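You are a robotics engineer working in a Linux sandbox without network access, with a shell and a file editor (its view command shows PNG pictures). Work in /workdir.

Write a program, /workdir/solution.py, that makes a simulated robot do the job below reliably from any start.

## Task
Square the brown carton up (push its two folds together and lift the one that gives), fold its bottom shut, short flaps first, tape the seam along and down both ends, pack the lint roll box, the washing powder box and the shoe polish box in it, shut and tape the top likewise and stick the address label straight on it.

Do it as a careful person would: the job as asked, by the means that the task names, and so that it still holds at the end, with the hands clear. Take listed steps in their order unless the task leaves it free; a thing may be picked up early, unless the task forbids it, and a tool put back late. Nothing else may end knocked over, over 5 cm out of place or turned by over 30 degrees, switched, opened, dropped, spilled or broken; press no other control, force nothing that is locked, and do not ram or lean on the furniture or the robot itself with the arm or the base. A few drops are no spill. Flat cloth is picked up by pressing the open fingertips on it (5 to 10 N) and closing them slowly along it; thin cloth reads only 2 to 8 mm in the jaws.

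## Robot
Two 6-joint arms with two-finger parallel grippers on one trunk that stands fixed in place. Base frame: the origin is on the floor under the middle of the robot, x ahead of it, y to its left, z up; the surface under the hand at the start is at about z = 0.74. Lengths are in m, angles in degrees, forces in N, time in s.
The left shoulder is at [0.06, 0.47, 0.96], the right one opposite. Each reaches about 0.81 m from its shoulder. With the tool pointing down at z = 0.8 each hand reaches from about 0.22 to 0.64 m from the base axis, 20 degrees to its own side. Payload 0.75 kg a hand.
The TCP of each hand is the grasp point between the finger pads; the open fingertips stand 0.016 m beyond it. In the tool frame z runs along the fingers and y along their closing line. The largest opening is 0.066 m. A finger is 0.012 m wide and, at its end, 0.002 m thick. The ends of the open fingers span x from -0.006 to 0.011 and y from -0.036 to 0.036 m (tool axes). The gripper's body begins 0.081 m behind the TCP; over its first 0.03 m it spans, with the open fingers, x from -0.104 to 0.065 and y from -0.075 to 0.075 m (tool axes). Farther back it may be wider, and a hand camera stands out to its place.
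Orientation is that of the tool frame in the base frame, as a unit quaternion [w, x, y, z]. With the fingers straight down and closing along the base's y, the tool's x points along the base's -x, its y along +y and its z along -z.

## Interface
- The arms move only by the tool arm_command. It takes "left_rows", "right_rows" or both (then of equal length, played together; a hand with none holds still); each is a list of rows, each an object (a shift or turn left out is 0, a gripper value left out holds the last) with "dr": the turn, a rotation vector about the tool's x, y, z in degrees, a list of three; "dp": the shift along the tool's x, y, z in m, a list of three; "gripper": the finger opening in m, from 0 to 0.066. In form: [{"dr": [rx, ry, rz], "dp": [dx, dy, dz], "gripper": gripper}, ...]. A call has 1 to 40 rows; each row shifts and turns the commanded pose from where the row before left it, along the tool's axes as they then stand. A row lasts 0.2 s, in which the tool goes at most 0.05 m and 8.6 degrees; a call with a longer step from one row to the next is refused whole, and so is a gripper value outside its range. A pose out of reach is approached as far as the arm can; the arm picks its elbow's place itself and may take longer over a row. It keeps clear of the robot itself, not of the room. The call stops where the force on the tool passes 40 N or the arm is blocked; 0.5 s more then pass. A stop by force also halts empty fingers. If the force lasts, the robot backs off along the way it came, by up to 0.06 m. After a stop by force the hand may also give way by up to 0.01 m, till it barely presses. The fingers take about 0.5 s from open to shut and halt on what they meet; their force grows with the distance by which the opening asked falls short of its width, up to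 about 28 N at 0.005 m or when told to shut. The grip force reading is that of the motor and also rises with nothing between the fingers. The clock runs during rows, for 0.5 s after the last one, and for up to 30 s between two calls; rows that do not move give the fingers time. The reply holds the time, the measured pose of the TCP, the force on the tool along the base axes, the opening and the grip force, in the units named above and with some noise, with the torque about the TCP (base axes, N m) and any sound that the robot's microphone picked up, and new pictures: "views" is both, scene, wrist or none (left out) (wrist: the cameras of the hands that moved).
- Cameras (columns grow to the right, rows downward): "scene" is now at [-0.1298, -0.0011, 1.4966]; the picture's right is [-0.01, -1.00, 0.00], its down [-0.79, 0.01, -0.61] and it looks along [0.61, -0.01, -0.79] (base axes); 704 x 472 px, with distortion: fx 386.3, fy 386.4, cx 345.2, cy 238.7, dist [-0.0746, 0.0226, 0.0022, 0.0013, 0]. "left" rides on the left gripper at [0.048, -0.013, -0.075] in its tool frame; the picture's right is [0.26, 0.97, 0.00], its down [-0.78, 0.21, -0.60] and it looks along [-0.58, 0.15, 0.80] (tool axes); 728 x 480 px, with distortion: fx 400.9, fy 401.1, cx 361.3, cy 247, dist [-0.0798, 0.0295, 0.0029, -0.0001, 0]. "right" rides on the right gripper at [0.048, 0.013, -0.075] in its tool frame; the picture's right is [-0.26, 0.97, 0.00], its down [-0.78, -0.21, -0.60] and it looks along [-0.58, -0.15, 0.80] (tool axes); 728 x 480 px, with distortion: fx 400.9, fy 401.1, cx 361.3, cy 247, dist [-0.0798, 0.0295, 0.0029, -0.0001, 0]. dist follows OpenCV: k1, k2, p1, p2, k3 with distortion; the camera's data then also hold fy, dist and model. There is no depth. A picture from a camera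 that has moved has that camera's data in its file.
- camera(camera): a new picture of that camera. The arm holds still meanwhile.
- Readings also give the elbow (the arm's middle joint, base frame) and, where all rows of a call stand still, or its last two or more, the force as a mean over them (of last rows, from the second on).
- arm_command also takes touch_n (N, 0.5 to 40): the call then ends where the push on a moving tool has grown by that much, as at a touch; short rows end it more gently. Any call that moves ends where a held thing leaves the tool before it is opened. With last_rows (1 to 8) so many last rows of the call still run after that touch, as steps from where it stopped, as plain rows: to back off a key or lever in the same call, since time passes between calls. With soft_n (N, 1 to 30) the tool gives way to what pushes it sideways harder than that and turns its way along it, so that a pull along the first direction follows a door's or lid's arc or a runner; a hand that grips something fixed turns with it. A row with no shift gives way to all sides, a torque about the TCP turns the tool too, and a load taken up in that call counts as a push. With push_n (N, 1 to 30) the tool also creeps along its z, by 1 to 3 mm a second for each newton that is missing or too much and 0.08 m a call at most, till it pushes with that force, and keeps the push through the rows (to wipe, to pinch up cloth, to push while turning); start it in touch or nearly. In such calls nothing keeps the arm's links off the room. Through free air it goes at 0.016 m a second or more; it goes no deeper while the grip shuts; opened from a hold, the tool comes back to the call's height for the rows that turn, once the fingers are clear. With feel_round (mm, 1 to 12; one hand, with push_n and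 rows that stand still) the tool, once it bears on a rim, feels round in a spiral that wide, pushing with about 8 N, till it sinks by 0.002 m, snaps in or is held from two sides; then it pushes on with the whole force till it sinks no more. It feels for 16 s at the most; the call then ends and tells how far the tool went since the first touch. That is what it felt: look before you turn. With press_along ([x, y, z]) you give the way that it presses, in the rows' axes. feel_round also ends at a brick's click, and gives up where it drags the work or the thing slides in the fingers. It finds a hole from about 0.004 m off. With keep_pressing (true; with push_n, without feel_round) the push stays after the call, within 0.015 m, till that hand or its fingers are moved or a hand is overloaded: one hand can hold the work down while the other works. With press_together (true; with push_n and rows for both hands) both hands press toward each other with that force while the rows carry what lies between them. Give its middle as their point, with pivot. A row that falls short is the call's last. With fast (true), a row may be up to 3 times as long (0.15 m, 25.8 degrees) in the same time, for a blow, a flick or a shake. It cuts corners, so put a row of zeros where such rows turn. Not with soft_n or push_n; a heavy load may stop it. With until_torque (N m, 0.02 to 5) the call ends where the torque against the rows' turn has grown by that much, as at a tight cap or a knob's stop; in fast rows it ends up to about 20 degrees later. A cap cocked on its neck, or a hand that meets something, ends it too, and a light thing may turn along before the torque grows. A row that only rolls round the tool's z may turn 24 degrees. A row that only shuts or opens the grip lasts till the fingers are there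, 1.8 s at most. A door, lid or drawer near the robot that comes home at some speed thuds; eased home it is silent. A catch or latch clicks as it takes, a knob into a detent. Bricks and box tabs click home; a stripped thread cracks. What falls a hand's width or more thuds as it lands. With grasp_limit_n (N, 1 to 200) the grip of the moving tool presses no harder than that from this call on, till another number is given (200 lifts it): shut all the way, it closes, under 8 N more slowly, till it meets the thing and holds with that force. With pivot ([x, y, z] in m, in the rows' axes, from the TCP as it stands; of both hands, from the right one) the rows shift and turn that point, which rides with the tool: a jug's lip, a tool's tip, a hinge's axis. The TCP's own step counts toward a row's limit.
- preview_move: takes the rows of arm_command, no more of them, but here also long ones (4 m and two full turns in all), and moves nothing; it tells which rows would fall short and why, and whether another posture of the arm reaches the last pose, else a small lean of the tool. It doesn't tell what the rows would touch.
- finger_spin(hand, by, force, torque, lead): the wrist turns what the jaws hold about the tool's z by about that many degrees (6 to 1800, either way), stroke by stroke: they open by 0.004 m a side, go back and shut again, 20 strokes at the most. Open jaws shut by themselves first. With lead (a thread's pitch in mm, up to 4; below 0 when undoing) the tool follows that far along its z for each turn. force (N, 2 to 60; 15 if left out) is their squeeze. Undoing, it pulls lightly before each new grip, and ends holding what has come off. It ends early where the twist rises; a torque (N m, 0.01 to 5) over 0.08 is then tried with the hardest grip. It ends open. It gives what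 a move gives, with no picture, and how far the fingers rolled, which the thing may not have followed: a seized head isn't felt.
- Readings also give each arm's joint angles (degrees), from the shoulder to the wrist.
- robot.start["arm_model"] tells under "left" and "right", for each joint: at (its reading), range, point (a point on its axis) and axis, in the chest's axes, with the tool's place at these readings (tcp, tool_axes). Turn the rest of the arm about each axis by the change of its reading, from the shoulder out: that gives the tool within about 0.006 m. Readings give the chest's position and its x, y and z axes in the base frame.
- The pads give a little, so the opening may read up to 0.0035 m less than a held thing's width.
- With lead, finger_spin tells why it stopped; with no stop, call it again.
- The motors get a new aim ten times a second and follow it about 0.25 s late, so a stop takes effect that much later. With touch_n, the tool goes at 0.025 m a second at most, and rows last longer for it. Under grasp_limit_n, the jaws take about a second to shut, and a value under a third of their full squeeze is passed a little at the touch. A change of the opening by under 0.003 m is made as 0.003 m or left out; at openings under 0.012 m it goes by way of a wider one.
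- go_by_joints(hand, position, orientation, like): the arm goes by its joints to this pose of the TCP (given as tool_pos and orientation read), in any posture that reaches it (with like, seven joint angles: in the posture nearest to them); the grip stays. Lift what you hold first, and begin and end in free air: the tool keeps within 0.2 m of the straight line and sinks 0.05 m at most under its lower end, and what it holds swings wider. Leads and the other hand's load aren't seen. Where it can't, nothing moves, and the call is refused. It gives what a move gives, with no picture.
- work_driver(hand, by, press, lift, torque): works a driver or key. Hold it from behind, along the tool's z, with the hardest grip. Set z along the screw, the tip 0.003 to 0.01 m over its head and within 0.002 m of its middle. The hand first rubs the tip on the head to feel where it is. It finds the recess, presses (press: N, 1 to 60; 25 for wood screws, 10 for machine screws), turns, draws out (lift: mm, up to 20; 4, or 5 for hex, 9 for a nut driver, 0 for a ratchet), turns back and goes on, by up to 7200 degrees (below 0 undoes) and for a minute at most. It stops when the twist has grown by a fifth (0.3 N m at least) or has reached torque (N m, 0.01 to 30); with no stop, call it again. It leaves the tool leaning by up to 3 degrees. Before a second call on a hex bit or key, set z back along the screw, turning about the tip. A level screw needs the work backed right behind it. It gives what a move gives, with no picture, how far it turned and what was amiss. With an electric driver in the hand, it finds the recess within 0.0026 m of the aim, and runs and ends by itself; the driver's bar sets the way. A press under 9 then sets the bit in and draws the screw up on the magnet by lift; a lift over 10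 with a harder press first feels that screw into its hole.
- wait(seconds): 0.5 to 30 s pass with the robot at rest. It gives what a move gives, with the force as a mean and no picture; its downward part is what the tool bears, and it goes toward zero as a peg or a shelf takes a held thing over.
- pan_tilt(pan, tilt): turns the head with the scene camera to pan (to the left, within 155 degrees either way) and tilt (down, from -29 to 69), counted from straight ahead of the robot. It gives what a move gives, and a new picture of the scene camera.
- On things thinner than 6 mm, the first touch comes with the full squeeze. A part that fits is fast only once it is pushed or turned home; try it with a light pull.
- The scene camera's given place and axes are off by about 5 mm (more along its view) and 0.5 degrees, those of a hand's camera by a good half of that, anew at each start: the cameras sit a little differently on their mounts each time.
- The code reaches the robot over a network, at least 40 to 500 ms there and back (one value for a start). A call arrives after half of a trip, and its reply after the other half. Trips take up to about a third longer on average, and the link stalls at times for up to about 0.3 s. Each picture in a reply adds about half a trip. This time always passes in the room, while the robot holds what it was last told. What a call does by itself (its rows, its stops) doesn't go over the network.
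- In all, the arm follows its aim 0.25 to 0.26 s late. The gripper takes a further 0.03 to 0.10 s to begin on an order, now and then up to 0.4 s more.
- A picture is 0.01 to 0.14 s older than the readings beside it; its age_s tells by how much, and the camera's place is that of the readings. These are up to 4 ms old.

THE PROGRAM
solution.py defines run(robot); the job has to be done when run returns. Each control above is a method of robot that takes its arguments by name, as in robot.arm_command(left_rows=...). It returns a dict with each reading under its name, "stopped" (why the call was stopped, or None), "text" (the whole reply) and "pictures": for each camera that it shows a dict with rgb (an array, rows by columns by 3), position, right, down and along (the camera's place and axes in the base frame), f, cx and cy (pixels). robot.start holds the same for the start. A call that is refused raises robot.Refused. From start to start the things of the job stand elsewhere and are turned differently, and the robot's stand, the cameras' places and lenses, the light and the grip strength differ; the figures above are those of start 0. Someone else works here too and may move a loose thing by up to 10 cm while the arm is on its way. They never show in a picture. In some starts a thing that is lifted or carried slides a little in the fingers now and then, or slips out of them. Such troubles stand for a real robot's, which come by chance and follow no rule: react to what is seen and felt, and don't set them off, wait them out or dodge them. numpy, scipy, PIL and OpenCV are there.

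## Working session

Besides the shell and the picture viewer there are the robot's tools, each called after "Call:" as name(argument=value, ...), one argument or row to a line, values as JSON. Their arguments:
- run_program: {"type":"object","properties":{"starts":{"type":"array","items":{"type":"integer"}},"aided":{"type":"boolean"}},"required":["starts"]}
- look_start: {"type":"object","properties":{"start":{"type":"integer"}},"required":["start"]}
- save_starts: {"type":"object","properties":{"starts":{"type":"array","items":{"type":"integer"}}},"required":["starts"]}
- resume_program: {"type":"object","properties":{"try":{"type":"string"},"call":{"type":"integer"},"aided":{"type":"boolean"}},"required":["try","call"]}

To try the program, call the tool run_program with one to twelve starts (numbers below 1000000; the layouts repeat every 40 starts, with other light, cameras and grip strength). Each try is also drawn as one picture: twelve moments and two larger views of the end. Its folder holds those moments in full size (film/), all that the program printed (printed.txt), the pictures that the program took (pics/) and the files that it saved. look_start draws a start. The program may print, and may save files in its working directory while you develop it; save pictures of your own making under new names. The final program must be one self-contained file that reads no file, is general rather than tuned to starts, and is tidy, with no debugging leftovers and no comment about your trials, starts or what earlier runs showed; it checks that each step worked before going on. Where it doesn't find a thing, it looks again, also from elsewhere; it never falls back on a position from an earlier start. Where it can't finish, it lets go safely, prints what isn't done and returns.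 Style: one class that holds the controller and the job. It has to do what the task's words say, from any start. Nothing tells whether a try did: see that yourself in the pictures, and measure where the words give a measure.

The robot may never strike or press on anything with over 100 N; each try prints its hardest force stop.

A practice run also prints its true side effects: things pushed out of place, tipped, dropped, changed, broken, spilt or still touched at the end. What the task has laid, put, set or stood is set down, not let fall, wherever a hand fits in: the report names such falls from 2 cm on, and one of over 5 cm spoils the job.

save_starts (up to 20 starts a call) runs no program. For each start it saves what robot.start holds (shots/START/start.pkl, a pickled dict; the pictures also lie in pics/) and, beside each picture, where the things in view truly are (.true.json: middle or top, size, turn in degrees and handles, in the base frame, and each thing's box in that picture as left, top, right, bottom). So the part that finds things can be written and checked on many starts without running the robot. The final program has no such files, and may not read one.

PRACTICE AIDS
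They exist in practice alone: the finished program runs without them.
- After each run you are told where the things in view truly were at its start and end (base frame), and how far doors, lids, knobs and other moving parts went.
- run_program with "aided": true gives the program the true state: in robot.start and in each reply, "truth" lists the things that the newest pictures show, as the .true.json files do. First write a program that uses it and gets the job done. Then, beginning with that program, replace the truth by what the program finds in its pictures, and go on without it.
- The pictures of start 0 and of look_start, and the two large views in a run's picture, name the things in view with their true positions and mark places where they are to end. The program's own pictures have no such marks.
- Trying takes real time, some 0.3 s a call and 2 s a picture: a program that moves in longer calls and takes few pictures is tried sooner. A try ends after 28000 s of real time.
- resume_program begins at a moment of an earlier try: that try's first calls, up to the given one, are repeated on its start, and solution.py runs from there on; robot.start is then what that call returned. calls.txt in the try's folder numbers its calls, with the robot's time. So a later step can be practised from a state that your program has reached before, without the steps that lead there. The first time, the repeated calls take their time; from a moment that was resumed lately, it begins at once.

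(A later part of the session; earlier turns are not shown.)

```bash
cd /workdir && cat src/a_head.py src/d_ctrl.py
```

```text
"""Erects, packs, tapes and labels a carton with two soft six-joint arms and three cameras."""
import contextlib
import itertools

import cv2
import numpy as np
from scipy import optimize, sparse
import scipy.sparse.linalg
from scipy.spatial.transform import Rotation

X, Y, Z = np.eye(3)
NONE = np.zeros(3)
HANDS = ("left", "right")
SIDE = {"left": -1, "right": 1}
OTHER = {"left": "right", "right": "left"}
TABLE = 0.742
PLATFORM = np.array([[-0.4, -0.7, 0.833], [0.19, -0.7, 0.833], [0.19, 0.7, 0.833], [-0.4, 0.7, 0.833]])

# The joints: range, stiffness (N m a degree), lag by friction (degrees) and sag under the arm's weight (degrees a N m).
LIMITS = np.array([[-175, 175], [-104, 70], [2, 178], [-175, 175], [-105, 126], [-175, 175]], float)
STIFFNESS = np.array([1.25, 4.6, 4.0, 1.0, 1.6, 0.2])
FRICTION = np.array([0.15, 0.66, 0.42, 0.18, 0.24, 0.19])
SAG = np.array([0.0, 0.13, 0.115, 0.95, 0.45, 1.0])
UPPER_ARM, FOREARM, WRIST = np.array([0.06, 0.0, 0.3]), 0.3, 0.1998
OPEN = 0.066
DOWN = np.diag([-1.0, 1.0, -1.0])
TIP = np.array([0.0025, 0.0, 0.015])
FOLD_TIP = {"left": np.array([0.0025, -0.002, 0.016]), "right": np.array([0.0025, -0.016, 0.016])}
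FOLD_OPENING = {"left": 0.0, "right": 0.032}
REST = np.array([-10.0, -20.0, 105.0, 0.0, 85.0, 0.0])
SURVEY = np.array([[-7, 30, 63, 29, 110, -61], [58, 24, 70, -51, 63, -114], [79, -45, 154, -102, 31, -116],
                   [78, -18, 119, 153, -79, -157], [42, 35, 37, 11, 71, 128], [-40, -40, 145, 75, 90, 70],
                   [-29, -28, 150, -129, -88, 126], [40, -10, 105, 0, 85, 10]], float)


class Failed(Exception):
    """A step of the job could not be done."""


def vec(*values):
    return np.array(values, float)


def sin(degrees):
    return np.sin(np.radians(degrees))


def cos(degrees):
    return np.cos(np.radians(degrees))


def unit(v):
    return np.asarray(v, float) / np.linalg.norm(v)


def wrap(degrees, period=360):
    return (degrees + period / 2) % period - period / 2


def heading(degrees):
    return vec(cos(degrees), sin(degrees), 0)


def azimuth(v):
    return np.degrees(np.arctan2(v[1], v[0]))


def turn(axis, degrees):
    """The rotation about a unit axis."""
    k = np.array([[0, -axis[2], axis[1]], [axis[2], 0, -axis[0]], [-axis[1], axis[0], 0]])
    return np.eye(3) + sin(degrees) * k + (1 - cos(degrees)) * k @ k


def to_vector(rotation):
    return Rotation.from_matrix(rotation).as_rotvec(degrees=True)


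def from_vector(degrees):
    angle = np.linalg.norm(degrees)
    return turn(degrees / angle, angle) if angle > 1e-9 else np.eye(3)


def frame(z, x=None, y=None):
    """Axes with this z, and x or y as near to the given one as can be."""
    z = unit(z)
    x = unit(np.cross(y, z) if x is None else x - z * (x @ z))
    return np.c_[x, np.cross(z, x), z]


def sloping(way, pitch):
    """Tool axes that point along a level way and down by the pitch, with the hand's camera beneath."""
    return frame(way * cos(pitch) - Z * sin(pitch), x=-way * sin(pitch) - Z * cos(pitch))


def slanting(way, cone, spin=90):
    """Tool axes that slant across the closing line toward a wall, from above or by the cone angle from the side."""
    return turn(way, cone * np.sign(way[1])) @ sloping(way, 42) @ turn(Z, spin)


def at(point, axes, tool_point=TIP, force=NONE):
    """The waypoint that brings a point of the tool to a place, where it exerts a force."""
    return point - axes @ tool_point, axes, np.r_[force, np.cross(axes @ tool_point, force)]


def shifted(waypoint, shift):
    """The waypoint moved, without its force."""
    return at(waypoint[0] + shift, waypoint[1], NONE)


def loaded(waypoint, force, tool_point=TIP):
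    """The waypoint with a further force."""
    return waypoint[0], waypoint[1], waypoint[2] + at(NONE, waypoint[1], tool_point, force)[2]


def between(a, b, share):
    return (a[0] + (b[0] - a[0]) * share, a[1] @ from_vector(to_vector(a[1].T @ b[1]) * share),
            a[2] + (b[2] - a[2]) * share)


def steps(a, b, step, angle):
    return max(1, int(np.ceil(max(np.linalg.norm(b[0] - a[0]) / step,
                                  np.linalg.norm(to_vector(a[1].T @ b[1])) / angle) - 1e-6)))


def shoulder(hand):
    return vec(0.06, -0.47 * SIDE[hand], 0.96)


def forward(hand, q):
    """The TCP, the tool's axes, the elbow and the wrist at these joint angles."""
    s = SIDE[hand]
    axes = turn(Z, s * q[0]) @ turn(Y, q[1])
    elbow = shoulder(hand) + axes @ UPPER_ARM
    axes = axes @ turn(Y, q[2])
    wrist = elbow + axes[:, 2] * FOREARM
    axes = axes @ turn(Z, s * q[3]) @ turn(Y, q[4]) @ turn(Z, s * q[5])
    return wrist + axes[:, 2] * WRIST, axes, elbow, wrist


def inverse(hand, waypoint):
    """The joint angles for a pose, with the wrist bent either way; none if it is out of reach."""
    s, upper = SIDE[hand], np.linalg.norm(UPPER_ARM)
    w = waypoint[0] - waypoint[1][:, 2] * WRIST - shoulder(hand)
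    d = np.linalg.norm(w)
    if not 0.1 < d < upper + FOREARM - 0.008:
        return []
    slope = np.degrees(np.arctan2(np.hypot(w[0], w[1]), w[2]))
    lift = slope - np.degrees(np.arccos((upper**2 + d * d - FOREARM**2) / (2 * upper * d))
                              + np.arctan2(UPPER_ARM[0], UPPER_ARM[2]))
    pitch = slope + np.degrees(np.arccos((FOREARM**2 + d * d - upper**2) / (2 * FOREARM * d)))
    m = (turn(Z, azimuth(w)) @ turn(Y, pitch)).T @ waypoint[1]
    bend = np.degrees(np.arccos(np.clip(m[2, 2], -1, 1)))
    return [vec(s * azimuth(w), lift, pitch - lift, s * azimuth(k * m[:, 2]), k * bend,
                s * azimuth((-k * m[2, 0], k * m[2, 1]))) for k in (1, -1)]


def nearest(hand, waypoint, like):
    found = [like + wrap(q - like) for q in inverse(hand, waypoint)]
    return min(found, key=lambda q: np.abs(q - like).sum()) if found else None


def margin(q):
    return min((q - LIMITS[:, 0]).min(), (LIMITS[:, 1] - q).min())


def jacobian(hand, q):
    """The TCP's shift and turn for a turn of each joint (radians)."""
    s = SIDE[hand]
    tcp, axes, elbow, wrist = forward(hand, q)
    base = turn(Z, s * q[0])
    fore = base @ turn(Y, q[1] + q[2])
    turns = np.array([s * Z, base[:, 1], base[:, 1], s * fore[:, 2], (fore @ turn(Z, s * q[3]))[:, 1], s * axes[:, 2]])
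    places = np.array([shoulder(hand), shoulder(hand), elbow, wrist, wrist, wrist])
    return np.c_[np.cross(turns, tcp - places), turns].T


def own_weight(hand, q):
    """The torque with which each joint holds the arm up."""
    tcp, axes, elbow, wrist = forward(hand, q)
    torque = np.zeros(6)
    for weight, centre, joints in ((7.8, (shoulder(hand) + elbow) / 2, 2), (8.8, (elbow + wrist) / 2, 3),
                                   (8.3, wrist + axes @ vec(-0.012, 0, 0.085), 6)):
        torque[:joints] += (jacobian(hand, q).T @ np.r_[weight * Z, np.cross(centre - tcp, weight * Z)])[:joints]
    return torque


def project(view, points):
    """The pixels (column, row) of points; those outside the lens's field land far off the picture."""
    local = (np.asarray(points) - view["place"]) @ view["axes"]
    depth = np.maximum(local[..., 2], 1e-3)
    x, y = np.clip(local[..., 0] / depth, -2, 2), np.clip(local[..., 1] / depth, -2, 2)
    k1, k2, p1, p2, k3 = view["dist"]
    r2 = x * x + y * y
    gain = 1 + r2 * (k1 + r2 * (k2 + r2 * k3))
    return np.stack([view["f"] * (x * gain + 2 * p1 * x * y + p2 * (r2 + 2 * x * x)) + view["cx"],
                     view["fy"] * (y * gain + p1 * (r2 + 2 * y * y) + 2 * p2 * x * y) + view["cy"]], -1)


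def undistort(view, pixels):
    """The rays through pixels in the camera's axes, with z = 1."""
    lens = np.array([[view["f"], 0, view["cx"]], [0, view["fy"], view["cy"]], [0, 0, 1.0]])
    flat = cv2.undistortPoints(np.asarray(pixels, float).reshape(-1, 1, 2), lens, np.asarray(view["dist"], float))
    return np.c_[flat.reshape(-1, 2), np.ones(len(flat))]


def on_level(view, pixels, z):
    rays = undistort(view, pixels) @ view["axes"].T
    return view["place"] + rays * ((z - view["place"][2]) / np.minimum(rays[:, 2], -1e-3))[:, None]


def corrected(shot, error):
    """A picture with its camera's true pose, given six joint offsets and the mount's shift and turn."""
    place, axes = shot["place"], shot["axes"]
    if shot["camera"] in HANDS:
        read, true = forward(shot["camera"], shot["q"]), forward(shot["camera"], shot["q"] + error[:6])
        change = true[1] @ read[1].T
        place, axes = true[0] + change @ (place - read[0]), change @ axes
    return {**shot, "place": place + axes @ error[6:9], "axes": axes @ from_vector(error[9:])}


def feature_tracks(shots):
    """Points seen in three pictures or more, each as a list of (picture, ray in its camera's axes)."""
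    sift, found = cv2.SIFT_create(1500, contrastThreshold=0.02), []
    for shot in shots:
        zoom = 2 if shot["camera"] == "scene" else 1
        grey = cv2.resize(cv2.cvtColor(shot["rgb"], cv2.COLOR_RGB2GRAY), None, fx=zoom, fy=zoom,
                          interpolation=cv2.INTER_CUBIC)
        lit = (cv2.blur(grey, (15, 15)) > 0.35 * np.percentile(grey, 85)).astype(np.uint8)
        keys, marks = sift.detectAndCompute(grey, cv2.erode(lit, np.ones((9, 9), np.uint8)))
        pixels = (np.array([k.pt for k in keys] or [(0, 0)]) + 0.5) / zoom - 0.5
        found.append((marks, undistort(shot, pixels), on_level(shot, pixels, TABLE + 0.03)))
    parent = {}

    def root(node):
        while parent.setdefault(node, node) != node:
            node = parent[node]
        return node

    for i, j in itertools.combinations(range(len(shots)), 2):
        if shots[i]["camera"] == shots[j]["camera"] == "scene" or min(len(found[i][1]), len(found[j][1])) < 12:
            continue
        pairs = np.array([(a.queryIdx, a.trainIdx) for a, b in cv2.BFMatcher().knnMatch(found[i][0], found[j][0], 2)
                          if a.distance < 0.75 * b.distance], int).reshape(-1, 2)
        pairs = pairs[np.linalg.norm(found[i][2][pairs[:, 0]] - found[j][2][pairs[:, 1]], axis=1) < 0.25]
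        if len(pairs) >= 12:
            good = cv2.findEssentialMat(found[i][1][pairs[:, 0], :2], found[j][1][pairs[:, 1], :2], np.eye(3),
                                        cv2.RANSAC, 0.999, 0.003)[1]
            if good is not None and np.count_nonzero(good) >= 10:
                for a, b in pairs[good.ravel() > 0]:
                    parent[root((i, a))] = root((j, b))
    groups = {}
    for node in list(parent):
        groups.setdefault(root(node), []).append(node)
    return [[(i, found[i][1][k]) for i, k in group] for group in groups.values()
            if len({i for i, _ in group}) == len(group) >= 3]


def meeting_point(places, directions):
    across = np.eye(3) - directions[:, :, None] * directions[:, None, :] / (directions**2).sum(1)[:, None, None]
    return np.linalg.solve(across.sum(0) + 1e-9 * np.eye(3), np.einsum("nij,nj->i", across, places))


def adjust_bundle(shots):
    """The errors of the arms and camera mounts that make the pictures agree, and each camera's count of good points."""
    cameras, tracks, points = HANDS + ("scene",), [], []
    for track in feature_tracks(shots):
        point = meeting_point(np.array([shots[i]["place"] for i, _ in track]),
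                              np.array([shots[i]["axes"] @ ray for i, ray in track]))
        if 0.2 < point[0] < 1.0 and 0.66 < point[2] < 1.05:
            tracks.append(track)
            points.append(point)
    if len(tracks) < 50:
        raise Failed("the cameras see too little to be calibrated")
    seen_in = np.array([i for track in tracks for i, _ in track])
    which = np.array([n for n, track in enumerate(tracks) for _ in track])
    rays = np.array([ray[:2] for track in tracks for _, ray in track])
    owner = np.array([cameras.index(shot["camera"]) for shot in shots])
    spread = np.outer((1, 1, 2), (0.6, 0.4, 0.4, 2, 2, 1.5, 0.0025, 0.0025, 0.0035, 0.2, 0.2, 0.2))
    prior = np.r_[(0.7 / spread.ravel())**2, np.full(3 * len(points), 10.0)]
    columns = np.repeat(np.c_[owner[seen_in, None] * 12 + np.arange(12), 36 + which[:, None] * 3 + np.arange(3)], 2, 0)
    errors, points = np.zeros((3, 12)), np.array(points)

    def misfit(error, point):
        views = [corrected(shot, error[k]) for shot, k in zip(shots, owner)]
        local = np.einsum("nji,nj->ni", np.array([v["axes"] for v in views])[seen_in],
                          point[which] - np.array([v["place"] for v in views])[seen_in])
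        return (local[:, :2] / local[:, 2:] - rays) * 400

    for tolerance in np.maximum(25 * 0.75**np.arange(20), 0.7):
        miss = misfit(errors, points)
        weight = 1 / np.sqrt(1 + (miss**2).sum(1, keepdims=True) / tolerance**2)
        slopes = [misfit(errors + 1e-5 * e, points) for e in np.eye(12)]
        slopes += [misfit(errors, points + 1e-5 * e) for e in np.eye(3)]
        slopes = np.stack([(s - miss) * weight / 1e-5 for s in slopes], -1)
        system = sparse.csr_matrix((slopes.ravel(), (np.repeat(np.arange(miss.size), 15), columns.ravel())),
                                   shape=(miss.size, len(prior)))
        change = sparse.linalg.spsolve((system.T @ system + sparse.diags(prior)).tocsc(),
                                       system.T @ (miss * weight).ravel()
                                       + prior * np.r_[errors.ravel(), np.zeros(points.size)])
        errors, points = errors - change[:36].reshape(3, 12), points - change[36:].reshape(-1, 3)
    good = np.linalg.norm(misfit(errors, points), axis=1) < 1.2
    return dict(zip(cameras, errors)), np.bincount(owner[seen_in][good], minlength=3)


def block(centre, yaw, size):
    """An upright box as an obstacle: its middle, axes and half size."""
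    return np.array(centre, float), turn(Z, yaw), np.array(size, float) / 2


def on_table(place, size, offset=(0, 0)):
    """A block on the table; place is x, y and heading, and the offset goes along and across that heading."""
    return block(vec(*place[:2], TABLE + size[2] / 2) + turn(Z, place[2]) @ vec(*offset[:2], 0), place[2], size)


def gap_to(spheres, box):
    """The least distance of spheres (rows of x, y, z, radius) from a box."""
    out = np.abs((spheres[:, :3] - box[0]) @ box[1]) - box[2]
    return (np.linalg.norm(np.maximum(out, 0), axis=1) + np.minimum(out.max(1), 0) - spheres[:, 3]).min()


def footprint(box):
    """Points round the sides of an upright box, as spheres 5 mm over the table."""
    corners = box[0] + np.array([(-1, -1, 0), (1, -1, 0), (1, 1, 0), (-1, 1, 0)]) * box[2] @ box[1].T
    ring = np.linspace(corners, np.roll(corners, -1, 0), 8, endpoint=False).reshape(-1, 3)
    return np.c_[ring[:, :2], np.full((len(ring), 2), (TABLE + 0.005, 0))]


def clearance(things, zones):
    """The least distance over the table between small blocks and larger ones."""
    points = np.concatenate([footprint(thing) for thing in things])
    return min((gap_to(points, zone) for zone in zones), default=1.0)


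def gap_between(a, b):
    return (np.linalg.norm(a[:, None, :3] - b[None, :, :3], axis=2) - a[:, 3:] - b[:, 3]).min()
< truncated lines 336-380 >
...ding = reply
        self.heard += [line for line in reply["text"].split("\n") if line.startswith("heard")]
        return reply

    def read_pose(self, hand):
        w, x, y, z = self.reading[hand + "_orientation"]
        return np.array(self.reading[hand + "_tool_pos"]), Rotation.from_quat([x, y, z, w]).as_matrix()

    def joints(self, hand):
        """The true joint angles; the finer reading of the tool's pose sharpens them."""
        q = np.delete(self.reading[hand + "_joint angles"], 2)
        (place, axes), model = self.read_pose(hand), forward(hand, q)
        q = q + self.joint_change(hand, q, place - model[0], to_vector(axes @ model[1].T))
        return q + self.error[hand][:6]

    def joint_change(self, hand, q, shift, twist):
        scale = vec(1, 1, 1, 0.2, 0.2, 0.2)
        slopes = jacobian(hand, q) * scale[:, None]
        return np.linalg.solve(slopes.T @ slopes + 4e-4 * np.eye(6), slopes.T @ (np.r_[np.degrees(shift), twist] * scale))

    def pose(self, hand):
        return at(*forward(hand, self.joints(hand))[:2], NONE)

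    def point(self, hand, tool_point=TIP):
        place, axes, _ = self.pose(hand)
        return place + axes @ tool_point

    def width(self, hand):
        return self.reading[hand + "_width"]

    def adopt(self, hand):
        """Takes the hand's present pose as its aim, as the robot does after a stop."""
        self.aim_joints[hand], self.aim[hand], self.sent[hand] = self.joints(hand), self.pose(hand), self.read_pose(hand)
        self.trim[hand], self.drag[hand] = np.zeros(6), np.zeros(6)

    def shoot(self, camera, head=None):
        """A picture with its camera's pose as read; head is the pan and tilt for the scene camera."""
        if head is None or np.abs(np.subtract(self.reading["head pan, tilt"], head)).max() < 1:
            picture = self.call("camera", camera=camera)["pictures"][camera]
        else:
            picture = self.call("pan_tilt", pan=float(head[0]), tilt=float(head[1]))["pictures"][camera]
        shot = {key: picture[key] for key in ("f", "fy", "cx", "cy", "dist")}
        shot.update(camera=camera, rgb=np.ascontiguousarray(picture["rgb"], np.uint8), place=np.array(picture["position"]),
                    axes=frame(np.array(picture["along"]), x=np.array(picture["right"])),
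                    arms=[self.spheres(hand, self.joints(hand)) for hand in HANDS])
        if camera in HANDS:
            shot["q"] = self.joints(camera) - self.error[camera][:6]
        return shot

    # Room for the arms

    def spheres(self, hand, q, opening=None):
        """The hand, what it holds, the forearm and the upper arm (last twelve rows)."""
        tcp, axes, elbow, wrist = forward(hand, q)
        tool = np.r_[hand_spheres(self.opening[hand] if opening is None else opening), self.held[hand]]
        return np.r_[placed(tool, (tcp, axes)), rod(wrist, elbow, 0.042, 7), rod(elbow, shoulder(hand), 0.045, 5)]

    def room(self, hand, path, opening=None, ignore=(), extra=(), fingers=True, partner=True):
        """The least distance from anything at each posture of a path."""
        boxes = [box for name, box in self.obstacles.items() if not name.startswith(tuple(ignore))] + list(extra)
        others = rod(shoulder(hand), shoulder(hand) - 0.12 * Z, 0.08, 3)
        if partner:
            others = np.r_[others, self.spheres(OTHER[hand], self.aim_joints[OTHER[hand]])]
        gaps = []
        for q in path:
            body = self.spheres(hand, q, opening)[0 if fingers else 10:]
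            gap = min(gap_between(body[:-8], others), gap_between(body[:-13], body[-4:]),
                      (body[:, 2] - body[:, 3]).min() - TABLE, *(gap_to(body[:-2], box) for box in boxes))
            gaps.append(min(gap, gap_between(body, others[3:])) if partner else gap)
        return np.array(gaps)

    def trace(self, hand, waypoints, start=None):
        """Joint paths along waypoints that keep within the joints' ranges, for each bend of the wrist."""
        dense = [waypoints[0]]
        for a, b in zip(waypoints, waypoints[1:]):
            count = steps(a, b, 0.03, 12)
            dense += [between(a, b, (i + 1) / count) for i in range(count)]
        paths = []
        for q in inverse(hand, dense[0]) if start is None else [start]:
            path = []
            for waypoint in dense:
                last, q = q, nearest(hand, waypoint, q)
                if q is None or margin(q - self.error[hand][:6]) < 2 or np.abs(q - last).max() > 50:
                    break
                path.append(q)
            else:
                paths.append(np.array(path))
        return paths

    def ease(self, hand, path):
        """How well a joint path keeps from the joints' ends, a straight wrist and a stretched elbow; 1 at best."""
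        return min(1, min(map(margin, path)) / 15, np.abs(path[:, 4]).min() / 25, (path[:, 2].min() - 20) / 25)

    def workable(self, hand, waypoints, least=0.004, **options):
        return any(self.ease(hand, path) > 0.15 and self.room(hand, path, partner=False, **options).min() > least
                   for path in self.trace(hand, waypoints))

    def easiest(self, hand, choices, enough=0.6):
        """The first list of waypoints that the arm follows with enough ease, or else the one with the most."""
        return max(choices, key=lambda waypoints: min(enough, max((self.ease(hand, path) for path in self.trace(hand, waypoints)), default=-9)))

    def route(self, hand, goal):
        """Postures that lead through free air to the goal."""
        start, random = self.aim_joints[hand], np.random.default_rng(0)
        ends = self.room(hand, [start, goal]) - 0.004

        def free(a, b):
            path = np.linspace(a, b, int(np.abs(b - a).max() / 4) + 2)
            need = np.minimum(ends[0] + 0.001 * np.abs(path - start).max(1), ends[1] + 0.001 * np.abs(path - goal).max(1))
            return all(self.room(hand, [path[i]])[0] >= min(need[i], 0.03) for i in random.permutation(len(path)))

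        if free(start, goal):
            return [goal]
        trees = [[start]], [[goal]]
        for attempt in range(3000):
            near, far = trees[attempt % 2], trees[1 - attempt % 2]
            branch = near[random.integers(len(near)) if attempt > 150 else 0]
            via = branch[-1] + random.random() * (far[0][0] - branch[-1]) * (attempt % 3 > 0)
            via = via + random.normal(size=6) * vec(15, 15, 15, 25, 20, 25) * min(2, 0.4 + attempt / 100)
            if margin(via) < 8 or via[2] < 20 or not free(branch[-1], via):
                continue
            near.append(branch + [via])
            for other in sorted(far, key=lambda b: np.abs(b[-1] - via).sum())[:2] + far[:1]:
                if free(via, other[-1]):
                    way = near[-1] + other[::-1]
                    return (way[::-1] if attempt % 2 else way)[1:]
        raise Failed(f"the {hand} arm finds no free way")

    # Motion

    def command(self, hand, q, load):
        """The pose to ask for, so that the soft joints come to q and the tool exerts the load."""
        self.drag[hand] = np.clip(self.drag[hand] + (q - self.aim_joints[hand]) / 0.5, -1, 1)
        self.aim_joints[hand] = q
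        weight, centre = self.payload[hand]
        load = load + np.r_[weight * Z, np.cross(forward(hand, q)[1] @ centre, weight * Z)]
        ask = (q - self.error[hand][:6] + SAG * own_weight(hand, q) + FRICTION * self.drag[hand] + self.trim[hand]
               + jacobian(hand, q).T @ load / STIFFNESS)
        return forward(hand, np.clip(ask, LIMITS[:, 0] + 0.3, LIMITS[:, 1] - 0.3))[:2]

    def play(self, poses, grip, **options):
        """Sends the hands through lists of commanded poses; false if the robot stopped short."""
        rows = {hand: [] for hand in poses}
        for goals in zip(*poses.values()):
            legs = {hand: (at(*self.sent[hand], NONE), at(*goal, NONE)) for hand, goal in zip(poses, goals)}
            count = max(steps(a, b, 0.048, 8.3) for a, b in legs.values())
            for (hand, (a, b)), i in itertools.product(legs.items(), range(count)):
                (place, axes), self.sent[hand] = self.sent[hand], between(a, b, (i + 1) / count)[:2]
                rows[hand].append({"dp": (axes.T @ (self.sent[hand][0] - place)).tolist(),
                                   "dr": to_vector(axes.T @ self.sent[hand][1]).tolist(),
                                   **({"gripper": float(grip[hand])} if hand in grip else {})})
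        self.opening.update(grip)
        for first in range(0, len(rows[next(iter(rows))]), 40):
            reply = self.call("arm_command", **{hand + "_rows": rows[hand][first:first + 40] for hand in rows}, **options)
            if reply["stopped"] or "out of reach" in reply["text"]:
                for hand in rows:
                    self.adopt(hand)
                return False
        return True

    def move(self, paths, step=0.02, angle=6, grip=None, hold=0, **options):
        """Moves the hands together along equally long lists of waypoints, by so much a row."""
        aims = {hand: [(self.aim[hand], self.aim_joints[hand])] for hand in paths}
        for goals in zip(*paths.values()):
            legs = {hand: (aims[hand][-1][0], goal) for hand, goal in zip(paths, goals)}
            count = max(max(steps(a, b, step, angle), int(np.linalg.norm(b[2][:3] - a[2][:3]) / 3)) for a, b in legs.values())
            for (hand, (a, b)), i in itertools.product(legs.items(), range(count)):
                waypoint = between(a, b, (i + 1) / count)
                q = nearest(hand, waypoint, aims[hand][-1][1])
                if q is None or margin(q - self.error[hand][:6]) < -1:
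                    raise Failed(f"the {hand} arm can't follow its path")
                aims[hand].append((waypoint, q))
        poses = {}
        for hand, path in aims.items():
            poses[hand] = [self.command(hand, q, waypoint[2]) for waypoint, q in path[1:]]
            poses[hand] += poses[hand][-1:] * hold
            self.aim[hand] = path[-1][0]
        return self.play(poses, grip or {}, **options)

    def go(self, hand, *waypoints, grip=None, **options):
        return self.move({hand: waypoints}, grip=None if grip is None else {hand: grip}, **options)

    def shift(self, hand, by, **options):
        return self.go(hand, shifted(self.aim[hand], by), **options)

    def set_grip(self, hand, opening, force=200):
        return self.go(hand, self.aim[hand], grip=opening, hold=3 if force == 200 else 6, grasp_limit_n=force)

    def settle(self, *hands, within=0.002, but=(), rounds=4):
        """Trims the command till the fingertips are at their aim, except along the given directions."""
        for _ in range(rounds):
            astray = {}
            for hand in hands:
                place, axes, _ = self.pose(hand)
                miss, twist = self.aim[hand][0] - place, to_vector(self.aim[hand][1] @ axes.T)
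                for direction in but:
                    miss, twist = miss - direction * (direction @ miss), NONE
                if np.linalg.norm(miss) > within or np.linalg.norm(twist) > 600 * within:
                    self.trim[hand] = np.clip(self.trim[hand] + 0.8 * self.joint_change(
                        hand, self.aim_joints[hand], miss, twist), -4, 4)
                    astray[hand] = [self.aim[hand]]
            if not astray or not self.move(astray, hold=1):
                return

    def jump(self, hand, q):
        """Goes to a posture nearby by the joints, which also ties the rows' commanded pose down anew."""
        self.trim[hand] = np.zeros(6)
        place, axes = self.sent[hand] = self.command(hand, q, np.zeros(6))
        self.aim[hand] = at(*forward(hand, q)[:2], NONE)
        x, y, z, w = Rotation.from_matrix(axes).as_quat().tolist()
        try:
            stopped = self.call("go_by_joints", hand=hand, position=place.tolist(), orientation=[w, x, y, z],
                                like=np.insert(q - self.error[hand][:6], 2, 0).tolist())["stopped"]
        except self.robot.Refused:
            stopped = True
        if stopped:
            self.adopt(hand)
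        return not stopped

    def swing(self, hand, goal):
        """Turns the joints evenly to a posture. Rows leave the bend of a straight wrist open, so it passes that by the joints."""
        def rest_of_way():
            return np.linspace(self.aim_joints[hand], goal, int(np.abs(goal - self.aim_joints[hand]).max() / 6) + 2)

        if np.abs(rest_of_way()[:, 4]).min() < 15 and all(self.jump(hand, q) for q in rest_of_way()[:0:-10][::-1]):
            return True
        return (self.play({hand: [self.command(hand, q, np.zeros(6)) for q in rest_of_way()[1:]]}, {})
                and np.abs(self.joints(hand) - goal).max() < 40)

    def travel(self, hand, goal, grip=None):
        """Takes the arm through free air to a posture."""
        if grip is not None and grip != self.opening[hand]:
            self.set_grip(hand, grip)
        for _ in range(4):
            if all(self.swing(hand, via) for via in self.route(hand, goal)):
                self.jump(hand, goal)
                if np.abs(self.joints(hand) - goal).max() < 15:
                    return
            log("astray", self.joints(hand), goal)
            self.adopt(hand)
        raise Failed(f"the {hand} arm is held up on its way")

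    def approach(self, hand, waypoints, grip=None):
        """Travels to the first waypoint, in the posture in which the arm can best follow them all."""
        paths = self.trace(hand, waypoints)
        if not paths:
            raise Failed(f"the {hand} arm can't reach its work")
        best = max(paths, key=lambda path: self.ease(hand, path) - np.abs(path[0] - self.aim_joints[hand]).sum() / 1500)
        self.travel(hand, best[0], grip)

    def rest(self, *hands):
        for hand in hands:
            if np.abs(self.aim_joints[hand] - REST).max() > 1:
                self.travel(hand, REST)

    def calibrate(self):
        """Finds the offsets of the joints and camera mounts from pictures taken in many postures."""
        self.obstacles["unseen"] = block((0.5, 0, 0.78), 0, (0.7, 1.4, 0.1))
        self.rest(*HANDS)
        shots = [self.shoot("scene", head) for head in ((15, 50), (-15, 50), (0, 55))]
        for hand in HANDS:
            for q in SURVEY:
                self.travel(hand, q)
                shots.append(self.shoot(hand))
            self.rest(hand)
        self.error, counts = adjust_bundle(shots)
        if counts[:2].min() < 100 or counts[2] < 20:
            raise Failed("the cameras could not be calibrated")
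        for hand in HANDS:
            self.aim_joints[hand] = self.aim_joints[hand] + self.error[hand][:6]
            self.aim[hand] = at(*forward(hand, self.aim_joints[hand])[:2], NONE)
        for camera, error in self.error.items():
            self.wood[camera] = wood_colour([corrected(shot, error) for shot in shots if shot["camera"] == camera])
```

```bash
cd /workdir && cat src/f_boxes.py src/l_job.py
```

```text
    # Sliding and carrying things

    def sliding(self, name, goal, hand, spot, force):
        """Waypoints that slide a thing to a goal with the fingertips pressed on a spot of its top, if the hand can do that."""
        start, top = self.things[name], TABLE + SHAPES[name][0][0][2]
        ends = [vec(*place[:2], top) + turn(Z, place[2] - start[2]) @ spot for place in (start, goal)]
        for pitch, spin, skew in itertools.product((54, 47, 38), (90, -90), (0, 25, -25)):
            axes = sloping(heading(azimuth(ends[0] - shoulder(hand)) + skew), pitch) @ turn(Z, spin)
            path = [at(ends[0] + 0.045 * Z, axes), *(at(end, axes, force=-force * Z) for end in ends), at(ends[1] + 0.045 * Z, axes)]
            if self.workable(hand, path, opening=0, ignore=[name]):
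                return path
        return None

    def plan_slide(self, name, goal):
        """The paths by which one hand slides a box, or both hands the flat carton, to a goal."""
        start = self.things[name]
        if name in GOODS:
            paths = ((hand, self.sliding(name, goal, hand, 0.012 * heading(azimuth(start - goal)), 4)) for hand in HANDS)
            return next(({hand: path} for hand, path in paths if path), None)
        pairs = ({hand: self.sliding(name, goal, hand, turn(Z, start[2]) @ vec(-0.1 * SIDE[hand], near, 0), 4.5) for hand in HANDS}
                 for near in (0, -0.05, 0.05))
        return next((paths for paths in pairs if all(paths.values())), None)

    def slide(self, name, goal):
        paths, before = self.plan_slide(name, goal), self.things[name]
        if paths is None:
            raise Failed("the carton is out of reach")
        for hand, path in paths.items():
            self.approach(hand, path, OPEN)
        if self.refine(name, hand if name in GOODS else "scene") and np.linalg.norm((self.things[name] - before)[:2]) < 0.015:
            off = (self.things[name] - before) * (1, 1, 0)
            self.move({hand: [shifted(path[0], off)] for hand, path in paths.items()}, grip=dict.fromkeys(paths, 0), hold=2)
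            self.settle(*paths)
            self.move({hand: [shifted(path[1], off), (path[1][0] + off, *path[1][1:])] for hand, path in paths.items()}, step=0.01, hold=1)
            self.move({hand: path[2:3] for hand, path in paths.items()}, step=0.006, angle=2, hold=1)
            self.settle(*paths, but=[Z], within=0.004)
            self.move({hand: [shifted(path[2], NONE), path[3]] for hand, path in paths.items()}, step=0.01)
            self.set_grip(hand, OPEN)
            self.note(name, goal); log("slid", name, before, goal); self.peek(name)
        self.look_again(name, hand)

    def look_again(self, name, hand):
        """Measures a thing that the hand has just left, or else searches for it."""
        there = name in GOODS and self.refine(name, hand)
        self.rest(*HANDS)
        if not there:
            self.locate(name)

    def holding(self, place, grip, lift=0.0):
        """The waypoint at which a hand with this grip has its box at a place."""
        axes = turn(Z, place[2])
        return at(vec(*place[:2], TABLE + lift) + axes @ grip[0], axes @ grip[1], NONE)

    def box_grips(self, name, place, leans=LEANS, least=0.001, zones=()):
        """The hands and tool poses (in the box's axes) that can take a box where it lies."""
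        size, grips = GOODS[name][1], []
        for lean, way in itertools.product(leans, (0, 180)):
            back = np.interp(lean, (-45, -10, 10, 20, 25, 45), (-0.015, 0, 0, -0.011, 0.008, 0.015))
            grip = turn(Z, way) @ vec(-back, 0, size[2] - 0.008), turn(Z, way) @ turn(Y, -lean) @ DOWN
            grips += [(hand, grip) for hand in sorted(HANDS, key=lambda hand: SIDE[hand] * place[1]) if self.workable(
                hand, [self.holding(place, grip, 0.06), self.holding(place, grip)], least, opening=OPEN, ignore=[name], extra=zones)]
        return grips

    def plan_carry(self, name, choices, ignore=()):
        """The first of the choices of hand, grip and goal that works, with the least height at which the box gets there."""
        start, size = self.things[name], GOODS[name][1]
        others = [box for key, box in self.obstacles.items() if not key.startswith(name)]
        for hand, grip, goal in choices:
            goal = vec(*goal[:2], start[2] + wrap(goal[2] - start[2]))
            way = [on_table(place, size) for place in np.linspace(start, goal, 12)]
            lift = 0.015 + max([0] + [box[0][2] + box[2][2] + 0.005 - TABLE for box in others if clearance(way, [box]) < 0.01])
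            path = [self.holding(place, grip, z) for place, z in
                    ((start, 0.06), (start, 0), (start, lift), (goal, lift), (goal, 0), (goal, max(lift, 0.06)))]
            if self.trace(hand, path[-2:]) and self.workable(hand, path, 0.001, opening=OPEN, ignore=[name, *ignore]):
                return hand, grip, goal, lift, path
        return None

    def parking(self, name, zones, handy):
        """Choices that bring a box to a free place outside the zones, the nearest first; from a handy one it can be packed."""
        start, size = self.things[name], GOODS[name][1]
        grips = self.box_grips(name, start)
        others = self.blocks_of(*(set(SHAPES) - {name}), "carton", "other work")
        spots = [vec(x, y) for x in np.arange(0.275, 0.66, 0.015) for y in np.arange(-0.36, 0.37, 0.02)]
        spots.sort(key=lambda spot: np.linalg.norm(spot - start[:2]) + (abs(spot[1]) < 0.13))
        for spot, hand, twist in itertools.product(spots, {hand: None for hand, _ in grips}, (0, 40, -40)):
            outward = spot - shoulder(hand)[:2]
            goal = vec(*spot, 0.7 * azimuth(outward) + twist)
            box = [on_table(goal, size)]
            if (np.linalg.norm(outward) < (0.6 if handy else 0.7) and clearance(box, zones) > 0.012 and clearance(box, others) > 0.025
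                    and (not handy or self.box_grips(name, goal, PACKING_LEANS, 0.008, zones))):
                yield from ((hand, grip, goal + 180 * Z * (grip[1][0, 0] > 0)) for owner, grip in grips if owner == hand)

    def sliding_place(self, name, good):
        """The nearest good place to which a box can be slid, with some to spare."""
        start, size = self.things[name], GOODS[name][1]
        others = self.blocks_of(*(set(SHAPES) - {name}), "carton")
        least = min(0.012, clearance(self.blocks_of(name), others) - 0.002)
        for distance, way in itertools.product((0.04, 0.07, 0.1, 0.14, 0.18), range(90, 361, 15)):
            change = distance * heading(way)
            if (clearance([on_table(start + change * share, size) for share in np.linspace(0.2, 1, 5)], others) > least
                    and good(start + change) and good(start + change - 0.015 * heading(way)) and self.plan_slide(name, start + change)):
                return start + change
        return None

    def take_box(self, name, hand, grip, path):
        """Grips a box and lifts it a little; false if it is no longer there."""
        size = GOODS[name][1]
        self.approach(hand, path, OPEN)
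        if not self.refine(name, hand):
            return False
        low = self.holding(self.things[name], grip)
        if not self.trace(hand, [self.aim[hand], shifted(low, 0.04 * Z), low, *path[2:]], self.aim_joints[hand]):
            return False
        self.go(hand, shifted(low, 0.04 * Z))
        self.settle(hand, within=0.0015)
        if self.go(hand, low, step=0.01):
            self.settle(hand)
            self.set_grip(hand, 0, 10)
        if abs(self.width(hand) - size[1] + 0.001) > 0.005:
            self.let_go(hand)
            return False
        self.forget(name)
        self.way_back[hand] = [shifted(low, 0.06 * Z), low]
        body = rod(vec(size[1] - size[0], 0, size[2]) / 2, vec(size[0] - size[1], 0, size[2]) / 2, size[1] / 2, 3)
        self.held[hand], self.payload[hand] = placed(body, (-grip[1].T @ grip[0], grip[1].T)), (1.0, NONE)
        return True

    def let_go(self, hand, opening=OPEN, away=0.06 * Z):
        self.held[hand], self.payload[hand] = np.zeros((0, 4)), (0.0, NONE)
        self.way_back.pop(hand, None)
        self.set_grip(hand, opening)
        self.shift(hand, away)

    def carry_box(self, name, hand, grip, goal, lift, path):
        if self.take_box(name, hand, grip, path):
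            if self.go(hand, shifted(self.aim[hand], lift * Z), path[3], shifted(path[4], 0.01 * Z), step=0.015, angle=5):
                self.go(hand, path[4], step=0.005)
            self.let_go(hand)
            self.note(name, goal); log("carried", name, goal); self.peek(name)
        self.look_again(name, hand)

    def move_a_box(self, names, zones, handy=False):
        """Sets one of the boxes down outside the zones, or else slides one within reach or out of them; false if nothing works."""
        names = sorted(names, key=lambda name: self.things[name][1])
        for name in names:
            plan = self.plan_carry(name, self.parking(name, zones, handy))
            if plan:
                self.carry_box(name, *plan)
                return True
        for leans, name in itertools.product((PACKING_LEANS, LEANS) if handy else (LEANS, None), names):
            goal = self.sliding_place(name, lambda place: self.box_grips(name, place, leans) if leans else
                                      clearance([on_table(place, GOODS[name][1])], zones) > 0)
            if goal is not None:
                self.slide(name, goal)
                return True
        return False

    def clear(self, zones):
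        """Takes the boxes out of the zones."""
        for _ in range(8):
            in_the_way = [name for name in GOODS if name in self.things and clearance(self.blocks_of(name), zones) < 0.002]
            if not in_the_way:
                return
            if not self.move_a_box(in_the_way, zones):
                break
        raise Failed("the boxes can't be cleared away")

    # The job

    def shut(self):
        self.carry_carton(self.shutting_place()); self.mark("carried")
        self.fold_flaps()

    def fill(self):
        self.bend_left_flap(0, -80); self.mark("splayed")
        self.pack()
        self.close_ranks(); self.mark("packed")
        self.bend_left_flap(-50, -3)

    def survey(self):
        self.calibrate()
        self.locate("gun", "label", "flat", *GOODS); self.check()
        self.forget("unseen")

    def withdraw(self, hand):
        """Sets down what the hand still carries and takes it clear."""
        if hand == "right" and self.gun is not None:
            self.shift(hand, 0.1 * Z)
            self.put_gun_back()
        elif hand in self.way_back:
            self.approach(hand, self.way_back[hand])
            self.go(hand, *self.way_back[hand], step=0.008)
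            self.let_go(hand)
        elif self.room(hand, [self.joints(hand)])[0] < 0.02:
            self.let_go(hand, away=NONE)
            self.shift(hand, 0.04 * (Z - self.aim[hand][1][:, 2]))
        self.rest(hand)

    def work(self):
        steps_left = [("find the things", self.survey), ("square the carton up", self.square_up), ("stand it up", self.stand_up),
                      ("fold the bottom", self.shut), ("tape the bottom", self.tape), ("turn it over", self.turn_over),
                      ("pack the boxes", self.fill), ("fold the top", self.shut), ("tape the top", self.tape),
                      ("stick the label on", self.stick_label)]; self.skip(steps_left)
        try:
            while steps_left:
                steps_left[0][1]()
                steps_left.pop(0); self.stage()
            self.rest(*HANDS)
        except (Failed, self.robot.Refused) as trouble:
            print(f"Stopped: {trouble}. Not done: " + ", ".join(name for name, _ in steps_left)); self.trace_back()
            for hand in reversed(HANDS):
                with contextlib.suppress(Failed, self.robot.Refused):
                    self.withdraw(hand)


def run(robot):
    Packer(robot).work()
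```

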